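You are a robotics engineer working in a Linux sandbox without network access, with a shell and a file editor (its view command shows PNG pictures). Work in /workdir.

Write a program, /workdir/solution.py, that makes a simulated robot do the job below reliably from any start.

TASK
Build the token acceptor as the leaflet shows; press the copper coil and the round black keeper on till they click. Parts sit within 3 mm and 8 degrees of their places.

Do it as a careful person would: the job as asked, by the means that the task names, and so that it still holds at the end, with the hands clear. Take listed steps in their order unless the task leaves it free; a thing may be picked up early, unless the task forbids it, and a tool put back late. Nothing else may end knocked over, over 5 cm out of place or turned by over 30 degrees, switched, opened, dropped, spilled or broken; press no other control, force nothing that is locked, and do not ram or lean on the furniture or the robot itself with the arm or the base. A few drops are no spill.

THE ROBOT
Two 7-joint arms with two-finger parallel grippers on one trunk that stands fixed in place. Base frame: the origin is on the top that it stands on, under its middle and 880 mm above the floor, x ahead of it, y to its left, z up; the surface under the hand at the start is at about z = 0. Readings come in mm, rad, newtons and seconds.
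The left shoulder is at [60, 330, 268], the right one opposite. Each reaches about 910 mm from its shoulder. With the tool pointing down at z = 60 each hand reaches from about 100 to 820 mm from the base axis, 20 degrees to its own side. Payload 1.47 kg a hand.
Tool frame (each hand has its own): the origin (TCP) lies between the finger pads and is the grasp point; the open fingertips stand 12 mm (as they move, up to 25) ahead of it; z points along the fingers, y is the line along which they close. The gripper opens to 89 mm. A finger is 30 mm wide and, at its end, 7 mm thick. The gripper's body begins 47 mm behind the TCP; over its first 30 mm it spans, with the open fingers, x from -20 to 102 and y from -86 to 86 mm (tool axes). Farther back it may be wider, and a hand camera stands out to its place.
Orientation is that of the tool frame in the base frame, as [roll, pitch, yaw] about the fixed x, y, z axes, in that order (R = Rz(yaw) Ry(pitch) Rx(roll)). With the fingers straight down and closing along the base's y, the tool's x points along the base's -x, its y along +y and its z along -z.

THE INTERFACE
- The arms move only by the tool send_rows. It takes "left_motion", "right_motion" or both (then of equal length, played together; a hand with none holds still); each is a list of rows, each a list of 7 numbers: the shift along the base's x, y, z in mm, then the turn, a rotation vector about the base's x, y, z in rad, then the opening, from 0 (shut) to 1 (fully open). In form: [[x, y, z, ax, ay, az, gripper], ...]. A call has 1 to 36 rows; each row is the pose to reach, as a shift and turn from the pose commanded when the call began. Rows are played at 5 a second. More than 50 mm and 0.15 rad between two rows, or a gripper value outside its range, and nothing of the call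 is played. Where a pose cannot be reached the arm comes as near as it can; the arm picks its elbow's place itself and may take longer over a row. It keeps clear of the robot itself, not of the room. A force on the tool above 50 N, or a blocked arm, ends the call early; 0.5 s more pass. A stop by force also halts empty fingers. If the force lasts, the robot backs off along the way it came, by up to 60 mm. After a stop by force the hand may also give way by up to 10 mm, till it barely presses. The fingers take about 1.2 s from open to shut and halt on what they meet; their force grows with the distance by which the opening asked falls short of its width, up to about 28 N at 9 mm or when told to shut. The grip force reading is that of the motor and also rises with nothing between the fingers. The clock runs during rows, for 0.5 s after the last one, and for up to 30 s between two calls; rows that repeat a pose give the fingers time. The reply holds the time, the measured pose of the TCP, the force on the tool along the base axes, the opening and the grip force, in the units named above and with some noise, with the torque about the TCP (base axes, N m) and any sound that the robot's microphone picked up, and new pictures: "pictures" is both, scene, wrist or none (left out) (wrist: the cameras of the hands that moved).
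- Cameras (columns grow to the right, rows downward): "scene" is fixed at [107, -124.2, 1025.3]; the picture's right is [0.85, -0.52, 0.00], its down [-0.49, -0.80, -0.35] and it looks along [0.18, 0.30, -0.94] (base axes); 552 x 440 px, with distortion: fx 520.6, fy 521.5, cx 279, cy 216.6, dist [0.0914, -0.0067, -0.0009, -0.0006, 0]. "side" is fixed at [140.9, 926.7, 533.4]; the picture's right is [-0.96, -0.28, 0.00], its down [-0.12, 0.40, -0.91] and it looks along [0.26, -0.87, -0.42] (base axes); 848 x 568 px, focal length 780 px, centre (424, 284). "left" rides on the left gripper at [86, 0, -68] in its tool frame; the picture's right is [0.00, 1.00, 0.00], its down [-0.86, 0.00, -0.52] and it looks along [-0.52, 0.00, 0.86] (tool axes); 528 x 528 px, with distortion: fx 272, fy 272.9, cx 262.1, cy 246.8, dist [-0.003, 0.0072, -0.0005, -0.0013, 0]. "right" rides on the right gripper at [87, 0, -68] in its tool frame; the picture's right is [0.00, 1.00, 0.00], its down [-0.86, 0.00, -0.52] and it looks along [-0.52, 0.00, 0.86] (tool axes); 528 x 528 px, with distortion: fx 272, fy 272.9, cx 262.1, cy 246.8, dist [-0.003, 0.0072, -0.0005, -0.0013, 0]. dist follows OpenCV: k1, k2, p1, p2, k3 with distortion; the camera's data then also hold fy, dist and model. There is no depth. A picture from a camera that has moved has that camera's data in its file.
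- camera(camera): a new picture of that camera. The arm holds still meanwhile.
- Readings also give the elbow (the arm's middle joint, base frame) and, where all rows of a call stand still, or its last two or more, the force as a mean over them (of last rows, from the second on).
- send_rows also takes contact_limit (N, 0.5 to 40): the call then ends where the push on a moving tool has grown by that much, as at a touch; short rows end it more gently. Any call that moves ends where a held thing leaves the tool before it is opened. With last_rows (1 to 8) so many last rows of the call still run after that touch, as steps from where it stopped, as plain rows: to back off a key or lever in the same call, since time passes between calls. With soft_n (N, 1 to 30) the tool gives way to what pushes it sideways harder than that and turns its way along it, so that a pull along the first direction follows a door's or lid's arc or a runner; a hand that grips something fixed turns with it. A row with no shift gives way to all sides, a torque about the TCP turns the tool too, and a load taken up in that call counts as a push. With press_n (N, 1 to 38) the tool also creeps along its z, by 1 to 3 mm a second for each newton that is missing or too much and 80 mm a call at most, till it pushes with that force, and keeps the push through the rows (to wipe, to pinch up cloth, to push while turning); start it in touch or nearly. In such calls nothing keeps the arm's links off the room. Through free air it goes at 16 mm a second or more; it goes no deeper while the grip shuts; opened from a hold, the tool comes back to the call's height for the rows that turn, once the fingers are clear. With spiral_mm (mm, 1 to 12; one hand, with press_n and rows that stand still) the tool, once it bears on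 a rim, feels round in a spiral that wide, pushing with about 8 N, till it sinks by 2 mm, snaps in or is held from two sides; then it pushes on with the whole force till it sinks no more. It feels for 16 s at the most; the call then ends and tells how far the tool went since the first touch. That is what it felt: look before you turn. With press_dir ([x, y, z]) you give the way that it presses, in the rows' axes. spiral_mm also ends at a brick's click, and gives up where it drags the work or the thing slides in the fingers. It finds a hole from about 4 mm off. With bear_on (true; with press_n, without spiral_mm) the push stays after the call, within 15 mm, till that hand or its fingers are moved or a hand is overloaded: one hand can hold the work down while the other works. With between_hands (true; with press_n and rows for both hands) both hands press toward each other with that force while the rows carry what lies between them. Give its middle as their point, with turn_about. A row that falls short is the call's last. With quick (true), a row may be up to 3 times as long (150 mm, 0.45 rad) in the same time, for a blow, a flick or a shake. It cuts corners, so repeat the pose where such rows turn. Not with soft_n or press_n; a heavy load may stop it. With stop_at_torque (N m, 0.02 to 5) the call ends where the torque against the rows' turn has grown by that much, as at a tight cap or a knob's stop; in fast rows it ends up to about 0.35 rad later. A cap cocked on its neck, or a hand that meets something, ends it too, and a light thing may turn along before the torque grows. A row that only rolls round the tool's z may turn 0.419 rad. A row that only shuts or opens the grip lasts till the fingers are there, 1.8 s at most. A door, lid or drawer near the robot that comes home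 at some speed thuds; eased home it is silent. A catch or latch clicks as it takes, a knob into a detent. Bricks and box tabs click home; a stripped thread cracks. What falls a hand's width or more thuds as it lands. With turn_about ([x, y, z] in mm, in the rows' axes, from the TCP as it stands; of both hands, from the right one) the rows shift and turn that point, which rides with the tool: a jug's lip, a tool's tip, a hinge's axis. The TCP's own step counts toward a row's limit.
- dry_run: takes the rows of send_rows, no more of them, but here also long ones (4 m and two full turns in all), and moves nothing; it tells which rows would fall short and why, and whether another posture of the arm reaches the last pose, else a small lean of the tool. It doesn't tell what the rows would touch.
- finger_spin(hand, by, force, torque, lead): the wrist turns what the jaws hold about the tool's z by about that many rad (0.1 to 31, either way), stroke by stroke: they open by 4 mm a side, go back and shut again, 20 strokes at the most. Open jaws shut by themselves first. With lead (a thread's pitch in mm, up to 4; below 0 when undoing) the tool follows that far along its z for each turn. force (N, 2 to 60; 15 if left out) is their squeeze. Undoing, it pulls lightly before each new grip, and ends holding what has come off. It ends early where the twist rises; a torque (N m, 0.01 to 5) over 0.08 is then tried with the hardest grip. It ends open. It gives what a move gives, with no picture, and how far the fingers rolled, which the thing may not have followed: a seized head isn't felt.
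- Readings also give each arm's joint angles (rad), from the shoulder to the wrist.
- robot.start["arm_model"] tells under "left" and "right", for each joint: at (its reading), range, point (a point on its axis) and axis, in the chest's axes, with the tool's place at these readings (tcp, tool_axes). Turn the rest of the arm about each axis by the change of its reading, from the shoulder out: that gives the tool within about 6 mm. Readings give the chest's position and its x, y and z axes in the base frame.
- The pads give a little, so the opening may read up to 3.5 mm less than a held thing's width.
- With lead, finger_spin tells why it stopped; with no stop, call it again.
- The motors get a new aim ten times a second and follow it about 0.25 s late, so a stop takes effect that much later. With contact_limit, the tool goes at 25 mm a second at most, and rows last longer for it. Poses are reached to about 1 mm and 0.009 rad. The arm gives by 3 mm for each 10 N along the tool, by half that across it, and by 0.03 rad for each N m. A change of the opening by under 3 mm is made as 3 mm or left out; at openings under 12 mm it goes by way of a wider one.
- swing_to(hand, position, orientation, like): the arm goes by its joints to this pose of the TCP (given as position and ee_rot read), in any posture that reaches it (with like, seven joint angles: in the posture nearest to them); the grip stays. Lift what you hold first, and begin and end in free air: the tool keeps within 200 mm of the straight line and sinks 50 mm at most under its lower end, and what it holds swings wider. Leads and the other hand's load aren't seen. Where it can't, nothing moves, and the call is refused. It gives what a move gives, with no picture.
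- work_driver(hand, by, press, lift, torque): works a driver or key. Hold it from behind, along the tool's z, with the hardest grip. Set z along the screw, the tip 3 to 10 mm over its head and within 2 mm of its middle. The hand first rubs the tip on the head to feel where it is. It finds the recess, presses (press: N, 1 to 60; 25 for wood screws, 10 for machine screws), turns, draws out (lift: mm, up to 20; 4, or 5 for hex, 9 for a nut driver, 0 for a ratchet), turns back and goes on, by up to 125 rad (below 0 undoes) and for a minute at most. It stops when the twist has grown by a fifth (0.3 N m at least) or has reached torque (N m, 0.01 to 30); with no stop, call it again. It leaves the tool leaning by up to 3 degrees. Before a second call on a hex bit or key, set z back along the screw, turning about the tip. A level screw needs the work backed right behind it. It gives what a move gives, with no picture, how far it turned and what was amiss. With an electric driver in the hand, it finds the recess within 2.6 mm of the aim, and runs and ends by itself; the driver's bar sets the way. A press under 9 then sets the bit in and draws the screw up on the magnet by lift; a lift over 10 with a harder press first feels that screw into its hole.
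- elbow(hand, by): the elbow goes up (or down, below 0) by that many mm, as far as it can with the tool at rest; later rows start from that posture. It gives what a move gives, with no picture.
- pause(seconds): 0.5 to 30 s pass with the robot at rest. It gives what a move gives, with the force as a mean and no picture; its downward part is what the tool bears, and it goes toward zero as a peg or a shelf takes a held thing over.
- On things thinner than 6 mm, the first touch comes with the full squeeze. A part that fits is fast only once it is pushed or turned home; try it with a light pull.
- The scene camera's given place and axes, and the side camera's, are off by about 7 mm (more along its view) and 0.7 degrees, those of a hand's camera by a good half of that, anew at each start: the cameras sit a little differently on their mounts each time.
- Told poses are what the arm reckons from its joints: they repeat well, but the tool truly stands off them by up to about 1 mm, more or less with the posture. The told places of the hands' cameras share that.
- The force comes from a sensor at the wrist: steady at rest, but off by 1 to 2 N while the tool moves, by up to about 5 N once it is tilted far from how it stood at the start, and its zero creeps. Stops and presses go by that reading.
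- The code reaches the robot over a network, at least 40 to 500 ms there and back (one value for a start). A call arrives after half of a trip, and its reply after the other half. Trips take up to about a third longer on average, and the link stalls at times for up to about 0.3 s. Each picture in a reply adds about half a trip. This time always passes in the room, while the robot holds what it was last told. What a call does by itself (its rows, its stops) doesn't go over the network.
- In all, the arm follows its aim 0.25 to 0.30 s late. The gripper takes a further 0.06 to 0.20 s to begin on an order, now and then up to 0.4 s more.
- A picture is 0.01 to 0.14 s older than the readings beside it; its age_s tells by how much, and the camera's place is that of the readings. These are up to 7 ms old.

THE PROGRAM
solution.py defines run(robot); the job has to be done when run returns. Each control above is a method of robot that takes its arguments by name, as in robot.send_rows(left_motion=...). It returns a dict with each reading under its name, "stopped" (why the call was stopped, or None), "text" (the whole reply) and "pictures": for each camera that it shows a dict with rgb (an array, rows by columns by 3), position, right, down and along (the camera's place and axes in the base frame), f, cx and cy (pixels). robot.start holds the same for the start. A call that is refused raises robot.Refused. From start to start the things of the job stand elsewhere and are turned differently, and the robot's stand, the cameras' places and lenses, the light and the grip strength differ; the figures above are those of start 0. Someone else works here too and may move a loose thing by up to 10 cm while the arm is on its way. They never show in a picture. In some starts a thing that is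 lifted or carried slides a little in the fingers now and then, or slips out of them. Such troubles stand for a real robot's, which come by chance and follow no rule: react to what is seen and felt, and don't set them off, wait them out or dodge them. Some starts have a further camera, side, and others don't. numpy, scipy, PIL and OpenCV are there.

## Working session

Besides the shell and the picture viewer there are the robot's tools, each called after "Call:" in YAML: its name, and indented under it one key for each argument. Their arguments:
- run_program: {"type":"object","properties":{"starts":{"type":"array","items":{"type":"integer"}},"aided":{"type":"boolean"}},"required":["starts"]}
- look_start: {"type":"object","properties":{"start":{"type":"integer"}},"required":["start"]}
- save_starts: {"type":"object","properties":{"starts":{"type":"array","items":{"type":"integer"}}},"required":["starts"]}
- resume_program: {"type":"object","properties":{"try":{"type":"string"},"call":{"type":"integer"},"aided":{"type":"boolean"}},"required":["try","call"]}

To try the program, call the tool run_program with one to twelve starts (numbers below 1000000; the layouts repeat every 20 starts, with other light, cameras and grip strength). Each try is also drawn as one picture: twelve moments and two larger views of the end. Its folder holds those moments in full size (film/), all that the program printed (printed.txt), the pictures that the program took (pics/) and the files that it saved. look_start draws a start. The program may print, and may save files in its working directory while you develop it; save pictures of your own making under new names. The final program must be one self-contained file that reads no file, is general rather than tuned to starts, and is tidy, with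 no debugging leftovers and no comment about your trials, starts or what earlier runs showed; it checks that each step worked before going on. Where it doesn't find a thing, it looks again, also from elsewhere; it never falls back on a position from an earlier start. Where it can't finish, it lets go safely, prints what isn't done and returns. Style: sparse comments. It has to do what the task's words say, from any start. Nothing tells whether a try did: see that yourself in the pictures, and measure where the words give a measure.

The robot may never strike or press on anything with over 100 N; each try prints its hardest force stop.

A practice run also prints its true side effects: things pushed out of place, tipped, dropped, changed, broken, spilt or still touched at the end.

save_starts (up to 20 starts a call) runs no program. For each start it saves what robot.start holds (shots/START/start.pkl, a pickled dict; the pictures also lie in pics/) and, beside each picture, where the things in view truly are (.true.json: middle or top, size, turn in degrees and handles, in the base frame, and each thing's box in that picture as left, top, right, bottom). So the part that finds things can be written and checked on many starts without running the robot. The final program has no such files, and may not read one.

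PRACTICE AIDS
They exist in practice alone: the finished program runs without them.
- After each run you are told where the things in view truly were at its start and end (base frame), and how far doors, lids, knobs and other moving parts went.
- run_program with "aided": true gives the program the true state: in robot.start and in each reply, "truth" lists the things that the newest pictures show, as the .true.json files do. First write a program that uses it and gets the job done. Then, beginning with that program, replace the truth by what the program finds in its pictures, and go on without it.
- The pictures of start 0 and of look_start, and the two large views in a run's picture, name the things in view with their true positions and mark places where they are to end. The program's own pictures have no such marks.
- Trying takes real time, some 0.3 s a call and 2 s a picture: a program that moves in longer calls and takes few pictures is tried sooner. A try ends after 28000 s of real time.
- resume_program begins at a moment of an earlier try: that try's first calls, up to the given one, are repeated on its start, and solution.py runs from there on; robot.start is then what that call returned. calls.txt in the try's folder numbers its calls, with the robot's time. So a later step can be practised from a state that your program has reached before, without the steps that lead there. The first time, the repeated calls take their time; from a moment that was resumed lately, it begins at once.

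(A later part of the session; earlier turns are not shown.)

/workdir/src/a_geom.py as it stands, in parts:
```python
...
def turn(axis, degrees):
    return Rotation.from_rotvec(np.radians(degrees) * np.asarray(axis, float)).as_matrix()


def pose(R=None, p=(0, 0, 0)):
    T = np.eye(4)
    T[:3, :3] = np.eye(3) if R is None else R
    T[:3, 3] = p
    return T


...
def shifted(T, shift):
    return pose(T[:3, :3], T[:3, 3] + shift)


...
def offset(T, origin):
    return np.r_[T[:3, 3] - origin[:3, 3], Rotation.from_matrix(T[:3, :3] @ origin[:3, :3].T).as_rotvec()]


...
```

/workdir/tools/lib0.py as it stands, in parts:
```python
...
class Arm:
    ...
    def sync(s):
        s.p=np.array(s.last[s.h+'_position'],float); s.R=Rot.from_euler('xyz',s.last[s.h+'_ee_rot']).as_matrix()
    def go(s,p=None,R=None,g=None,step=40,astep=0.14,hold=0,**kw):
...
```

View /workdir/out/a.png

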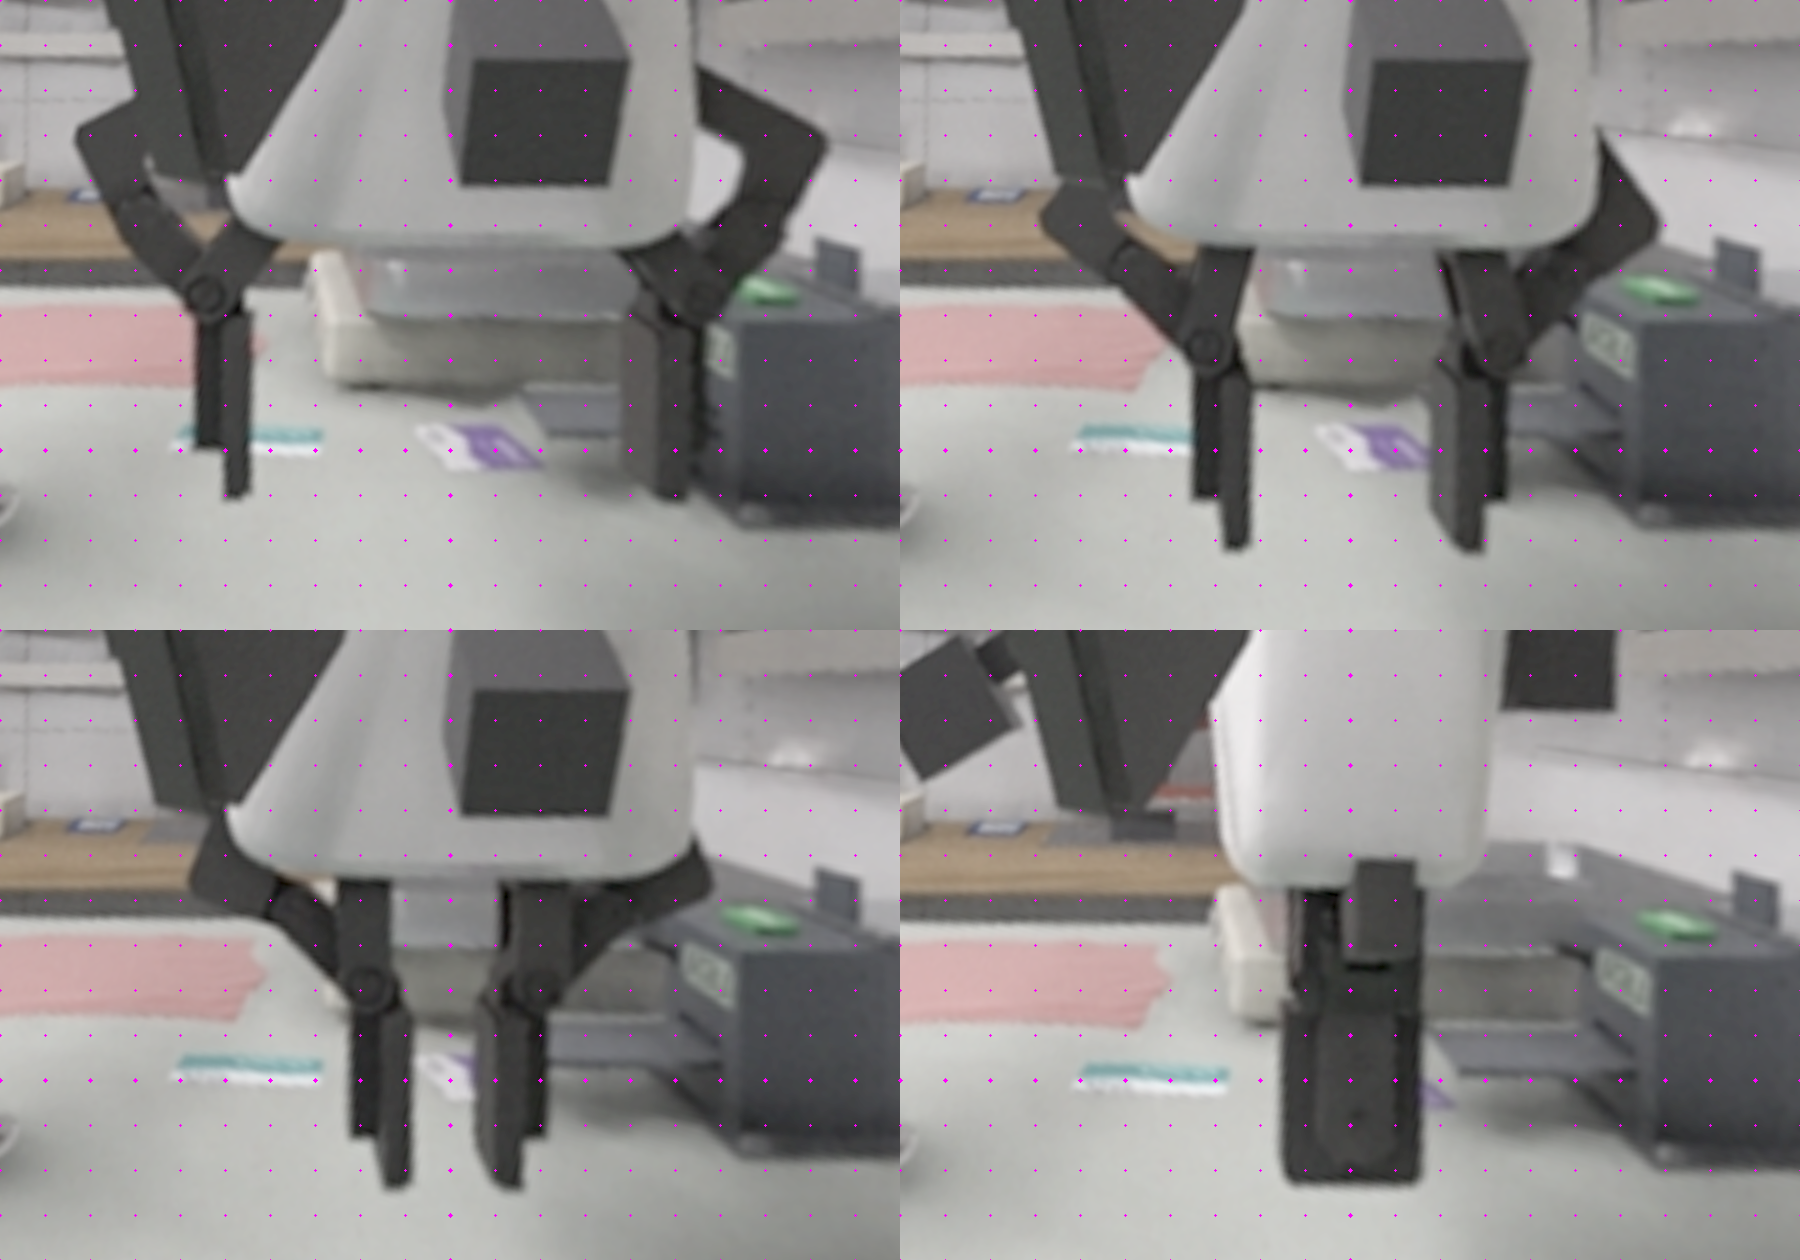

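```bash
cd /workdir; cat > solution.py <<'E'
import sys; sys.path.insert(0,'/workdir/src')
from a_geom import *
import time
BASE={'left':np.array([60,330,0.]),'right':np.array([60,-330,0.])}
DOWN=np.diag([1.,-1,-1])
def tool(p,head,tilt=0): return pose(turn(Z,head)@turn(Y,-tilt)@DOWN,p)
class Arm:
    def __init__(s,r,h): s.r=r; s.h=h; s.take(r.start); s.aim=s.T; s.g=1
    def take(s,r):
        s.last=r; s.T=pose(Rotation.from_euler('xyz',r[s.h+'_ee_rot']).as_matrix(),r[s.h+'_position']); s.q=r[s.h+'_joint angles']
    def az(s,p): d=np.array(p)-BASE[s.h]; return np.degrees(np.arctan2(d[1],d[0]))
    def head(s,T): y=T[:3,1]; return np.degrees(np.arctan2(y[1],y[0]))+90
    def rho(s,T): return (s.head(T)-s.az(T[:3,3])+180)%360-180
    def path(s,A,B,step=35,ast=7.5):
        ra=s.rho(A); 
        if A is s.aim:
            j=np.degrees(s.q[6])*(1 if s.h=='left' else -1); ra=ra+360*round((j-ra)/360)
        dh=s.rho(B)+s.az(B[:3,3])-ra-s.az(A[:3,3])
        rest=Rotation.from_matrix((turn(Z,dh)@A[:3,:3]).T@B[:3,:3]).as_rotvec()
        n=int(max(1,np.ceil(np.linalg.norm(B[:3,3]-A[:3,3])/step),np.ceil((abs(dh)+np.degrees(np.linalg.norm(rest)))/ast)))
        return [pose(turn(Z,dh*k/n)@A[:3,:3]@Rotation.from_rotvec(rest*k/n).as_matrix(),A[:3,3]+(B[:3,3]-A[:3,3])*k/n) for k in range(1,n+1)]
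    def rows(s,P): return [[*map(float,offset(T,s.aim)),s.g] for T in P]
    def play(s,P,**kw):
        for i in range(0,len(P),20):
            r=s.r.send_rows(**{s.h+'_motion':s.rows(P[i:i+20])},**kw); s.take(r); s.aim=P[i:i+20][-1]
            ex=[l for l in r['text'].split('\n') if not l.startswith(('left_','right_','t:','chest')) and 'allow a turn' not in l]
            if r['stopped'] or ex: print('  !',r['stopped'],ex); s.aim=s.T; return False
        return True
    def go(s,B,**kw): return s.play(s.path(s.aim,B)+[B,B],**kw)
    def dry(s,*Ts):
        P=[];A=s.aim
        for B in Ts: P+=s.path(A,B,1000,60); A=B
        return s.r.dry_run(**{s.h+'_motion':s.rows(P)})['text']
    def at(s,p,rho,tilt=0): return tool(p,s.az(p)+rho,tilt)
    def show(s,tag): print(tag,s.h,np.round(offset(s.T,s.aim)*[1,1,1,57.3,57.3,57.3],2),s.q,s.last[s.h+'_elbow'])
def run(robot):
    L=Arm(robot,'left'); R=Arm(robot,'right')
    L.go(shifted(L.aim,[-30,0,-100])); R.go(shifted(R.aim,[-30,0,-120]))
    L.go(L.at([280,480,170],0)); L.show('park')
    R.go(R.at([300,-250,130],0)); R.show('a')
    t=time.time()
    for p in ([157,-256,35],[180,-260,42],[167,-257,40],[154,-224,35],[155,-234,35],[145,-196,35],[140,-154,30],[150,-89,30],[147,0,35],[146,166,30]):
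        out=[]
        for rho in (-135,-90,-45,0,45,90,135):
            T=R.at(p,rho); x=R.dry(shifted(T,[0,0,95]),T); out.append('ok' if 'every' in x else x[x.index('(')+1:][:60])
        print(p,out)
    print('time',time.time()-t)
    R.go(R.at([280,-480,170],0)); R.show('park')
    L.go(L.at([300,150,130],0)); L.show('a')
    for p in ([157,-256,35],[180,-260,42],[154,-224,35],[145,-196,35],[140,-154,30],[150,-89,30],[400,-300,30]):
        out=[]
        for rho in (-135,-90,-45,0,45,90,135):
            T=L.at(p,rho); x=L.dry(shifted(T,[0,0,95]),T); out.append('ok' if 'every' in x else x[x.index('(')+1:][:60])
        print(p,out)
    for rho in (130,-130,0): L.go(L.at([300,150,130],rho)); L.show(rho)
    for p in ([255,-80,130],[450,0,130],[170,100,130],[300,150,130]): L.go(L.at(p,0)); L.show(p)
    for rho in (-90,90,0):
        p=[330,180,130] if rho==-90 else [250,60,130] if rho==90 else [420,0,130]
        L.go(L.at(p,rho)); L.show('pre'); L.go(L.at(p,rho,60)); L.show('tilt %d'%rho); L.go(L.at(p,rho)); L.show('back')
    L.g=0.2
    T=L.at([280,50,60],-60); L.go(shifted(T,[0,0,70])); L.go(T); L.show('low')
    for k in range(3):
        L.go(shifted(L.aim,T[:3,3]-L.T[:3,3])); print(L.T[:3,3]-T[:3,3])
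    for d in (0.2,0.2,0.2,-0.2,-0.2,-0.2,-0.2):
        L.go(shifted(L.aim,[d,d,0])); print(d,L.T[:3,3]-T[:3,3])
    L.go(shifted(L.aim,[0,0,-17])); print(L.T[:3,3]-T[:3,3])
    L.play([shifted(L.aim,[0,0,-k]) for k in range(1,15)],contact_limit=4); print(L.last['text'])
    print(robot.pause(seconds=1)['text'])
    L.go(shifted(L.aim,[0,0,20])); L.show('up')
E
```

```text
(no output)
```

Call:
run_program:
  starts: [5]

```text
start 5: the program ran to its end; ended at 144 s after 161 calls; force stops 0; side effects: none; picture: runs/006_start5/film.png
truly, at the start (base frame, mm): token rail middle [157.0, -256.0, 16.0], turned -9.0 degrees; slug magnet middle [150.0, -165.0, 8.0], turned 62.0 degrees; weighing rocker middle [423.0, 23.0, 19.0], turned -14.0 degrees; credit switch middle [342.0, -296.0, 6.0], turned 42.0 degrees; gate plate middle [412.0, -170.0, 22.0], turned -94.0 degrees; return lever middle [349.0, -41.0, 18.0], turned -174.0 degrees; lockout coil middle [379.0, 135.0, 8.0], turned 134.0 degrees; lever keeper middle [412.0, -289.0, 8.0], turned -28.0 degrees; token acceptor chassis middle [255.0, -78.0, 49.0], turned -90.0 degrees; order card middle [445.0, -60.0, 541.0], turned -180.0 degrees; token acceptor work board middle [320.0, -80.0, 6.0], turned -90.0 degrees; counter zero key middle [492.0, -288.0, 33.0], slid to -0.0 (shut 0.0, open 3.0); token counter switch middle [485.0, -323.0, 29.0], turned to -0.0 degrees (shut 0.0, open 40.0); token counter weighing pan middle [570.0, -270.0, 85.0], slid to 0.0 (shut -2.0, open 24.0); token acceptor leaflet middle [597.0, 111.0, 133.0], turned -89.0 degrees; print key middle [502.0, -570.0, 98.0], slid to -0.0 (shut 0.0, open 3.0)
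truly, at the end (base frame, mm): token rail middle [157.0, -256.0, 16.0], turned -9.0 degrees; slug magnet middle [150.0, -165.0, 8.0], turned 62.0 degrees; weighing rocker middle [423.0, 23.0, 19.0], turned -14.0 degrees; credit switch middle [342.0, -296.0, 6.0], turned 42.0 degrees; gate plate middle [412.0, -170.0, 22.0], turned -94.0 degrees; return lever middle [349.0, -41.0, 18.0], turned -174.0 degrees; lockout coil middle [379.0, 135.0, 8.0], turned 134.0 degrees; lever keeper middle [412.0, -289.0, 8.0], turned -28.0 degrees; token acceptor chassis middle [255.0, -78.0, 49.0], turned -90.0 degrees; token acceptor work board middle [320.0, -80.0, 6.0], turned -90.0 degrees; wash card middle [230.0, -630.0, 1.0], turned -175.0 degrees; wash card middle [360.0, -620.0, 1.0], turned -98.0 degrees; ticket printer switch middle [460.0, -612.0, 78.0], turned to 40.0 degrees (shut 0.0, open 40.0); print key middle [502.0, -570.0, 98.0], slid to -0.0 (shut 0.0, open 3.0); token counter switch middle [485.0, -323.0, 29.0], turned to -0.0 degrees (shut 0.0, open 40.0); token acceptor leaflet middle [597.0, 111.0, 133.0], turned -89.0 degrees
truly, parts that move: counter zero key slides from 0 (shut) to 3 (open) mm: -0 at the start, -0 to -0 on the way, -0 at the end; token counter switch turns from 0 (shut) to 40 (open) degrees: -0 at the start, -0 to -0 on the way, -0 at the end; token counter weighing pan slides from -2 (shut) to 24 (open) mm: 0 at the start, 0 to 0 on the way, 0 at the end; print key slides from 0 (shut) to 3 (open) mm: -0 at the start, -0 to -0 on the way, -0 at the end; sealer time dial turns from 0 (shut) to 180 (open) degrees: 0 at the start, 0 to 0 on the way, 0 at the end; sealer arm turns from 0 (shut) to 20 (open) degrees: -0 at the start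, -0 to -0 on the way, -0 at the end; ticket printer switch turns from 0 (shut) to 40 (open) degrees: 40 at the start, 40 to 40 on the way, 40 at the end
] [138.0, 259.0, 545.9]
low left [-0.3  -0.6   0.1  -0.12  0.01 -0.17] [0.794, -0.044, 0.112, 2.655, 0.012, 0.529, -1.058] [83.1, 298.0, 563.1]
[0.7 0.8 0. ]
[-0.2 -0.4  0. ]
[-0.2 -0.4  0. ]
0.2 [-0.4  0.8  0. ]
0.2 [ 0.9  0.6 -0.1]
0.2 [ 0.8  0.6 -0.1]
-0.2 [ 0.8  0.6 -0.1]
-0.2 [ 0.8  0.6 -0.1]
-0.2 [-0.3  0.5 -0.2]
-0.2 [-0.2 -0.4 -0.1]
[  0.    0.1 -17.2]
  ! stopped in row 8 (left hand): the force on the tool changed by as much as was asked; the commanded pose now lies on the row's line, as far along as the tool got ["stopped in row 8 (left hand): the force on the tool changed by as much as was asked; the commanded pose now lies on the row's line, as far along as the tool got"]
t: 141.2
left_position: [279.9, 49.8, 37.3]
left_ee_rot: [-3.141, -0.002, -1.955]
left_ft_force: [-0.3, -0.5, 0.8]
left_ft_torque: [0.09, -0.02, 0.0]
left_finger_gap: 17.6
left_grip_force: 0.5
left_joint angles: [0.791, 0.031, 0.113, 2.662, -0.005, 0.447, -1.045]
left_elbow: [99.1, 282.0, 559.1]
right_position: [279.7, -480.1, 169.8]
right_ee_rot: [-3.138, -0.002, -0.597]
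right_ft_force: [0.4, 0.1, 0.1]
right_ft_torque: [-0.01, 0.05, 0.0]
right_finger_gap: 88.9
right_grip_force: 0.1
right_joint angles: [-0.342, -0.698, -0.253, 2.794, -0.185, 1.035, 0.154]
right_elbow: [-85.0, -292.1, 524.9]
left joints allow a turn about the tool's z of: [1.92, -4.014]
chest position: [-0.1, 0.2, 268.0]
chest axes: [[1.0, 0.0, 0.0], [0.0, 1.0, 0.0], [0.0, 0.0, 1.0]]
stopped in row 8 (left hand): the force on the tool changed by as much as was asked; the commanded pose now lies on the row's line, as far along as the tool got
t: 143.0
left_position: [280.0, 49.8, 37.3]
left_ee_rot: [-3.141, -0.002, -1.955]
left_ft_force: [-0.2, -0.3, 0.6]
left_mean force: [-0.25, -0.32, 0.61]
left_ft_torque: [0.07, 0.0, -0.01]
left_finger_gap: 17.6
left_grip_force: 0.1
left_joint angles: [0.791, 0.031, 0.113, 2.663, -0.005, 0.447, -1.045]
left_elbow: [99.1, 282.0, 559.1]
right_position: [279.7, -480.1, 169.8]
right_ee_rot: [-3.138, -0.002, -0.597]
right_ft_force: [0.5, 0.2, -0.1]
right_mean force: [0.41, 0.12, -0.03]
right_ft_torque: [-0.01, 0.06, 0.0]
right_finger_gap: 88.9
right_grip_force: 0.1
right_joint angles: [-0.342, -0.698, -0.253, 2.794, -0.185, 1.035, 0.154]
right_elbow: [-85.0, -292.1, 524.9]
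chest position: [-0.1, 0.2, 268.0]
chest axes: [[1.0, 0.0, 0.0], [0.0, 1.0, 0.0], [0.0, 0.0, 1.0]]
up left [-0.3  0.5  0.2  0.   0.   0. ] [0.789, -0.037, 0.117, 2.658, 0.012, 0.52, -1.058] [84.9, 295.9, 563.0]
```

```bash
cd /workdir; cut -c1-520 runs/006_start5/printed.txt | head -60
```

```text
park left [-0.2  -0.2   0.2  -0.17 -0.12 -0.2 ] [-0.628, -0.675, 0.028, 2.796, 0.024, 1.023, -0.024] [-54.0, 245.0, 529.0]
a right [-0.5  -0.1  -0.2  -0.03 -0.01  0.07] [0.267, -0.661, 0.061, 2.911, 0.047, 0.894, -0.037] [-74.8, -364.1, 531.0]
[157, -256, 35] ["row 2: the arm would meet the robot's body; short by 37.0 mm", "row 2: the arm would meet the robot's body; short by 30.0 mm", 'row 2: joint 2, 4 at its end (1 is at the shoulder); short b', "row 1: the arm would meet the robot's body; short by 9.0 mm ", 'row 3: joint 2, 4 at its end (1 is at the shoulder); short b', "row 2: the arm would meet the robot's body; short by 33.0 mm", 'row 4: joint 2, 4 at its end (1 is at the shoulder); short b']
[180, -260, 42] ['row 4: joint 4, 7 at its end (1 is at the shoulder); short b', "row 2: the arm would meet the robot's body; short by 16.0 mm", 'row 2: joint 2, 4 at its end (1 is at the shoulder); short b', 'row 2: joint 2, 4 at its end (1 is at the shoulder); short b', 'row 2: joint 2, 4 at its end (1 is at the shoulder); short b', "row 2: the arm would meet the robot's body; short by 16.0 mm", 'row 4: joint 2, 4 at its end (1 is at the shoulder); short b']
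[167, -257, 40] ['row 3: joint 4, 7 at its end (1 is at the shoulder); short b', "row 2: the arm would meet the robot's body; short by 24.0 mm", 'row 2: joint 2, 4 at its end (1 is at the shoulder); short b', "row 1: the arm would meet the robot's body; short by 7.0 mm ", 'row 3: joint 2, 4 at its end (1 is at the shoulder); short b', "row 2: the arm would meet the robot's body; short by 26.0 mm", 'row 4: joint 2, 4 at its end (1 is at the shoulder); short b']
[154, -224, 35] ['row 3: joint 4, 7 at its end (1 is at the shoulder); short b', "row 2: the arm would meet the robot's body; short by 20.0 mm", 'row 2: joint 2, 4 at its end (1 is at the shoulder); short b', 'row 2: joint 2, 4 at its end (1 is at the shoulder); short b', 'row 3: joint 2, 4 at its end (1 is at the shoulder); short b', "row 2: the arm would meet the robot's body; short by 22.0 mm", 'row 4: joint 2, 4 at its end (1 is at the shoulder); short b']
[155, -234, 35] ['row 3: joint 4, 7 at its end (1 is at the shoulder); short b', "row 2: the arm would meet the robot's body; short by 24.0 mm", 'row 2: joint 2, 4 at its end (1 is at the shoulder); short b', 'row 2: joint 2, 4 at its end (1 is at the shoulder); short b', 'row 3: joint 2, 4 at its end (1 is at the shoulder); short b', "row 2: the arm would meet the robot's body; short by 26.0 mm", 'row 4: joint 2, 4 at its end (1 is at the shoulder); short b']
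[145, -196, 35] ['row 3: joint 4, 7 at its end (1 is at the shoulder); short b', 'row 2: joint 2, 4 at its end (1 is at the shoulder); short b', 'row 2: joint 2, 4 at its end (1 is at the shoulder); short b', 'row 2: joint 2, 4 at its end (1 is at the shoulder); short b', 'row 3: joint 2, 4 at its end (1 is at the shoulder); short b', 'row 4: joint 2, 4 at its end (1 is at the shoulder); short b', 'row 4: joint 2, 4 at its end (1 is at the shoulder); short b']
[140, -154, 30] ['ok', 'ok', 'ok', 'ok', 'ok', 'ok', "row 4: the arm would meet the robot's body; short by 2.0 mm "]
[150, -89, 30] ['ok', 'ok', 'ok', 'ok', 'ok', 'ok', "row 5: the arm would meet the robot's body; short by 65.0 mm"]
[147, 0, 35] ['ok', 'ok', 'ok', 'ok', 'ok', 'ok', 'ok']
[146, 166, 30] ['row 2: the arm would meet the other arm; short by 6.0 mm and', 'ok', 'row 1: the arm would meet the other arm; short by 12.0 mm an', 'ok', 'row 2: the arm would meet the other arm; short by 24.0 mm an', 'ok', "row 4: the arm would meet the robot's body; short by 6.0 mm "]
time 57.54905128479004
park right [-0.3   0.   -0.2   0.11 -0.21  0.08] [-0.342, -0.698, -0.253, 2.794, -0.185, 1.035, 0.155] [-85.0, -292.1, 524.9]
a left [-0.3  -0.9   0.2  -0.    0.15  0.03] [0.143, -0.503, 0.522, 2.758, 0.325, 0.855, -0.25] [-44.0, 318.1, 547.1]
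[157, -256, 35] ['row 3: the arm would meet the other arm; short by 51.0 mm an', 'row 3: the arm would meet the other arm; short by 99.0 mm an', 'row 2: the arm would meet the other arm; short by 52.0 mm an', 'row 1: the arm would meet the other arm; short by 58.0 mm an', 'row 1: the arm would meet the other arm; short by 57.0 mm an', 'row 1: the arm would meet the other arm; short by 66.0 mm an', 'row 2: the arm would meet the other arm; short by 69.0 mm an']
[180, -260, 42] ['row 3: the arm would meet the other arm; short by 41.0 mm an', 'row 3: the arm would meet the other arm; short by 93.0 mm an', 'row 2: the arm would meet the other arm; short by 31.0 mm an', 'row 1: the arm would meet the other arm; short by 25.0 mm an', 'row 1: the arm would meet the other arm; short by 25.0 mm an', 'row 1: the arm would meet the other arm; short by 46.0 mm an', 'row 2: the arm would meet the other arm; short by 18.0 mm an']
[154, -224, 35] ['row 3: the arm would meet the other arm; short by 39.0 mm an', 'row 3: the arm would meet the other arm; short by 74.0 mm an', 'row 2: the arm would meet the other arm; short by 56.0 mm an', 'row 1: the arm would meet the other arm; short by 40.0 mm an', 'row 1: the arm would meet the other arm; short by 38.0 mm an', 'row 1: the arm would meet the other arm; short by 42.0 mm an', 'row 2: the arm would meet the other arm; short by 46.0 mm an']
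[145, -196, 35] ['row 3: the arm would meet the other arm; short by 25.0 mm an', 'row 3: the arm would meet the other arm; short by 20.0 mm an', 'row 2: the arm would meet the other arm; short by 54.0 mm an', 'row 1: the arm would meet the other arm; short by 25.0 mm an', 'row 1: the arm would meet the other arm; short by 27.0 mm an', 'row 1: the arm would meet the other arm; short by 21.0 mm an', 'row 2: the arm would meet the other arm; short by 30.0 mm an']
[140, -154, 30] ['ok', 'ok', 'row 2: the arm would meet the other arm; short by 17.0 mm an', 'ok', 'ok', 'ok', 'ok']
[150, -89, 30] ['ok', 'ok', 'ok', 'ok', 'ok', 'ok', 'ok']
[400, -300, 30] ['ok', 'ok', 'ok', 'ok', 'ok', 'ok', 'ok']
130 left [ 0.4   0.    0.    0.   -0.09 -0.02] [-0.288, -0.716, 0.944, 2.728, 0.679, 1.004, 1.735] [-89.9, 241.0, 508.8]
-130 left [ 0.4  -0.4   0.3  -0.06 -0.13  0.08] [0.564, -0.445, 0.084, 2.77, 0.049, 0.815, -2.304] [-9.1, 369.1, 555.0]
0 left [ 0.2   0.   -0.3  -0.07  0.05 -0.03] [0.152, -0.499, 0.51, 2.761, 0.318, 0.85, -0.248] [-43.1, 319.9, 547.0]
[255, -80, 130] left [ 0.    0.2   0.2  -0.12  0.11  0.16] [0.279, 0.119, 0.855, 2.248, -0.119, 0.817, 0.089] [114.9, 273.1, 555.0]
[450, 0, 130] left [ 0.5   0.2   0.2  -0.13 -0.19  0.13] [0.096, 0.305, 0.644, 2.021, -0.236, 0.883, 0.168] [185.1, 286.1, 535.0]
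[170, 100, 130] left [ 0.2  -0.1   0.2  -0.22 -0.21  0.04] [0.52, -0.785, 0.651, 2.882, 0.534, 0.997, -0.419] [-110.0, 391.1, 504.8]
[300, 150, 130] left [ 0.4   0.5   0.   -0.23  0.03  0.14] [0.098, -0.515, 0.562, 2.759, 0.36, 0.86, -0.281] [-47.8, 312.0, 545.0]
pre left [-0.1   0.    0.2  -0.11  0.16  0.17] [0.278, -0.417, 0.237, 2.738, 0.134, 0.817, -1.674] [-13.1, 337.9, 557.1]
tilt -90 left [ 0.3  -0.4   0.2   0.11 -0.18 -0.06] [0.264, 0.082, -0.339, 2.48, 0.838, 1.429, -2.674] [135.0, 328.1, 556.1]
back left [ 0.8   0.    0.   -0.04 -0.08  0.05] [0.305, -0.415, 0.208, 2.742, 0.115, 0.808, -1.66] [-11.0, 341.1, 557.0]
pre left [ 0.    0.   -0.3   0.14 -0.04 -0.13] [-0.031, -0.567, 0.991, 2.642, 0.593, 0.929, 1.107] [-72.1, 282.0, 531.0]
tilt 90 left [ 0.1   0.3  -0.4   0.02 -0.11 -0.03] [-0.161, -1.171, 1.677, 2.491, 0.229, 1.038, 1.728] [-199.8, 234.9, 377.1]
back left [ 0.    0.7  -0.2  -0.24 -0.31 -0.13] [0.002, -0.555, 0.962, 2.651, 0.578, 0.911, 1.119] [-69.0, 286.8, 533.0]
pre left [ 0.    0.5  -0.4   0.09  0.15  0.34] [-0.194, 0.326, 0.988, 2.1, -0.351, 0.892, 0.258] [187.0, 310.0, 536.1]
tilt 0 left [ 0.1   0.1  -0.2  -0.1  -0.13  0.03] [0.731, 0.342, 0.01, 2.766, 0.0, -1.016, -0.003] [169.9, 231.0, 526.9]
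back left [ 0.4   0.4  -0.1   0.05  0.11  0.23] [0.728, 0.185, 0.014, 2.112, -0.003, 0.846, 0.005] [138.0, 259.0, 545.9]
low left [-0.3  -0.6   0.1  -0.12  0.01 -0.17] [0.794, -0.044, 0.112, 2.655, 0.012, 0.529, -1.058] [83.1, 298.0, 563.1]
[0.7 0.8 0. ]
[-0.2 -0.4  0. ]
[-0.2 -0.4  0. ]
0.2 [-0.4  0.8  0. ]
0.2 [ 0.9  0.6 -0.1]
0.2 [ 0.8  0.6 -0.1]
-0.2 [ 0.8  0.6 -0.1]
-0.2 [ 0.8  0.6 -0.1]
-0.2 [-0.3  0.5 -0.2]
-0.2 [-0.2 -0.4 -0.1]
[  0.    0.1 -17.2]
  ! stopped in row 8 (left hand): the force on the tool changed by as much as was asked; the commanded pose now lies on the row's line, as far along as the tool got ["stopped in row 8 (left hand): the force on the tool changed by as much as was asked; the commanded pose now lies on the row's line, as far along as the tool got"]
t: 141.2
left_position: [279.9, 49.8, 37.3]
left_ee_rot: [-3.141, -0.002, -1.955]
left_ft_force: [-0.3, -0.5, 0.8]
left_ft_torque: [0.09, -0.02, 0.0]
left_finger_gap: 17.6
left_grip_force: 0.5
left_joint angles: [0.791, 0.031, 0.113, 2.662, -0.005, 0.447, -1.045]
left_elbow: [99.1, 282.0, 559.1]
```

```bash
cd /workdir; ls; ls src tools runs; cat src/a_geom.py
```

```text
out
pics
runs
shots
solution.py
src
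start0
tools
runs:
002_start0
003_start0
004_start0
004_start14
005_start0
006_start5

src:
__pycache__
a_geom.py

tools:
cal_ch.py
cal_parts.py
cal_parts2.py
calib.py
cam.py
crops.py
lib0.py
t1.py
t2.py
t3.py
t4.py
import itertools

import cv2
import numpy as np
from scipy import ndimage
from scipy.spatial.transform import Rotation

X, Y, Z = np.eye(3)


# ---------------------------------------------------------------- poses and solids

def turn(axis, degrees):
    return Rotation.from_rotvec(np.radians(degrees) * np.asarray(axis, float)).as_matrix()


def pose(R=None, p=(0, 0, 0)):
    T = np.eye(4)
    T[:3, :3] = np.eye(3) if R is None else R
    T[:3, 3] = p
    return T


def inv(T):
    return pose(T[:3, :3].T, -T[:3, :3].T @ T[:3, 3])


def carry(T, points):
    return np.asarray(points, float) @ T[:3, :3].T + T[:3, 3]


def shifted(T, shift):
    return pose(T[:3, :3], T[:3, 3] + shift)


def nudged(T, step):
    """T shifted by step[:3] and turned about its own origin by the rotation vector step[3:]."""
    return pose(Rotation.from_rotvec(step[3:]).as_matrix() @ T[:3, :3], T[:3, 3] + step[:3])


def offset(T, origin):
    return np.r_[T[:3, 3] - origin[:3, 3], Rotation.from_matrix(T[:3, :3] @ origin[:3, :3].T).as_rotvec()]


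def apart(A, B):
    """Distance in mm and angle in degrees between two poses."""
    step = offset(A, B)
    return np.linalg.norm(step[:3]), np.degrees(np.linalg.norm(step[3:]))


def unit(v):
    v = np.asarray(v, float)
    return v / np.maximum(np.linalg.norm(v, axis=-1, keepdims=True), 1e-12)


def angle(a, b):
    return np.degrees(np.arccos(np.clip(unit(a) @ unit(b), -1, 1)))


def aligning(a, b):
    """The least turn that takes direction a to direction b."""
    axis = np.cross(a, b)
    if np.linalg.norm(axis) < 1e-9:
        axis = np.cross(a, X if abs(a[0]) < 0.9 else Y)
    return turn(unit(axis), angle(a, b))


def box(x0, x1, y0, y1, z0, z1, colour=None):
    lo, hi = np.array([x0, y0, z0], float), np.array([x1, y1, z1], float)
    return False, (lo + hi) / 2, (hi - lo) / 2, colour


def rod(x, y, radius, z0, z1, colour=None):
    return True, np.array([x, y, (z0 + z1) / 2]), np.array([radius, radius, (z1 - z0) / 2]), colour


SIGNS = np.array(list(itertools.product((-1, 1), repeat=3)), float)


def circle(count):
    a = (np.arange(count) + 0.5) * 2 * np.pi / count
    return np.c_[np.cos(a), np.sin(a), np.zeros(count)]


class Shape:
    """A union of boxes and upright rods, with upright holes."""

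    def __init__(self, solids, holes=(), spacing=1.2):
        self.round = np.array([s[0] for s in solids])
        self.centre = np.array([s[1] for s in solids])
        self.half = np.array([s[2] for s in solids])
        self.colour = [s[3] for s in solids]
        self.holes = list(holes)
        self.spacing = spacing
        self.hulls = [c + (np.r_[circle(20) - Z, circle(20) + Z] if r else SIGNS) * h for r, c, h, _ in solids]
        self.corners = np.vstack(self.hulls)
        self.radius = np.linalg.norm(self.corners, axis=1).max()
        edges = []
        for index, (is_round, c, h, _) in enumerate(solids):
            if is_round:
                edges += [self._rim(c + s * h[2] * Z, h[0], 1, s * Z, index) for s in (-1, 1)]
                continue
            for k, sa, sb in itertools.product(range(3), (-1, 1), (-1, 1)):
                along, a, b = np.eye(3)[[k, (k + 1) % 3, (k + 2) % 3]]
                edges.append(self._line(c + (sa * a + sb * b) * h, along, h[k], sa * a, sb * b, index))
        for x, y, radius, z, side in self.holes:
            edges.append(self._rim(np.array([x, y, z]), radius, -1, side * Z, -1))
        self.edges = [np.concatenate(column) for column in zip(*edges)]

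    def _line(self, middle, along, half, face_a, face_b, owner):
        count = max(1, int(round(2 * half / min(self.spacing * max(1, half / 16), 4))))
        reach = max(half - 0.9, 0)
        points = middle + np.outer(np.linspace(-reach, reach, count) if count > 1 else [0], along)
        return (points, *(np.tile(v, (count, 1)) for v in (along, face_a, face_b)), np.full(count, owner))

    def _rim(self, middle, radius, outward, face, owner):
        count = max(8, int(round(2 * np.pi * radius / self.spacing)))
        ring = circle(count)
        return middle + radius * ring, np.cross(Z, ring), outward * ring, np.tile(face, (count, 1)), np.full(count, owner)

    def outline(self, eye):
        """Edge samples seen from eye: points, tangents, the two faces' normals and the solid they belong to."""
        edges = [self.edges]
        for index in np.flatnonzero(self.round):
            c, h = self.centre[index], self.half[index]
            toward = (eye - c) * [1, 1, 0]
            distance = np.linalg.norm(toward)
            if distance > 1.5 * h[0] and h[2] > 1.2:
                for side in (-1, 1):
                    out = turn(Z, side * np.degrees(np.arccos(h[0] / distance))) @ toward / distance
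                    lean = 0.5 * toward / distance
                    edges.append(self._line(c + h[0] * out, Z, h[2], out + lean, out - lean, index))
        return [np.concatenate(column) for column in zip(*edges)]

    def spans(self, start, way, grow=0.0):
        """Where the rays start + t * way enter and leave each solid."""
        o = np.atleast_2d(start)[:, None, :] - self.centre
        d = np.atleast_2d(way)[:, None, :]
        d = np.where(np.abs(d) < 1e-9, 1e-9, d)
        h = np.maximum(self.half + grow, 0.01)
        t0, t1 = (-h - o) / d, (h - o) / d
        near, far = np.minimum(t0, t1), np.maximum(t0, t1)
        enter, leave = near.max(2), far.min(2)
        if self.round.any():
            r = self.round
            a = (d[..., :2] ** 2).sum(2)
            b = (o[:, r, :2] * d[..., :2]).sum(2)
            square = b * b - a * ((o[:, r, :2] ** 2).sum(2) - h[r, 0] ** 2)
            root = np.sqrt(np.maximum(square, 0))
            enter[:, r] = np.maximum(near[:, r, 2], (-b - root) / a)
            leave[:, r] = np.where(square > 0, np.minimum(far[:, r, 2], (-b + root) / a), -np.inf)
        return enter, leave

    def hides(self, points, eye, grow=-0.06):
        enter, leave = self.spans(points, eye - points, grow)
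        return ((enter < leave) & (leave > 0) & (enter < 1)).any(1)

    def first_hit(self, start, way):
        """The solid that each ray meets first (-1 for none) and how far along."""
        enter, leave = self.spans(start, way)
        enter = np.where((enter < leave) & (leave > 0), enter, np.inf)
        depth = enter.min(1)
        return np.where(np.isfinite(depth), enter.argmin(1), -1), depth

    def distance(self, points):
        q = points[:, None, :] - self.centre
        d = np.abs(q) - self.half
        r = self.round
        d[:, r, 0] = np.hypot(q[:, r, 0], q[:, r, 1]) - self.half[r, 0]
        d[:, r, 1] = -1e3
        return (np.linalg.norm(np.maximum(d, 0), axis=2) + np.minimum(d.max(2), 0)).min(1)


def bore(x, y, radius, z0, z1):
    return [(x, y, radius, z0, -1), (x, y, radius, z1, 1)]
```

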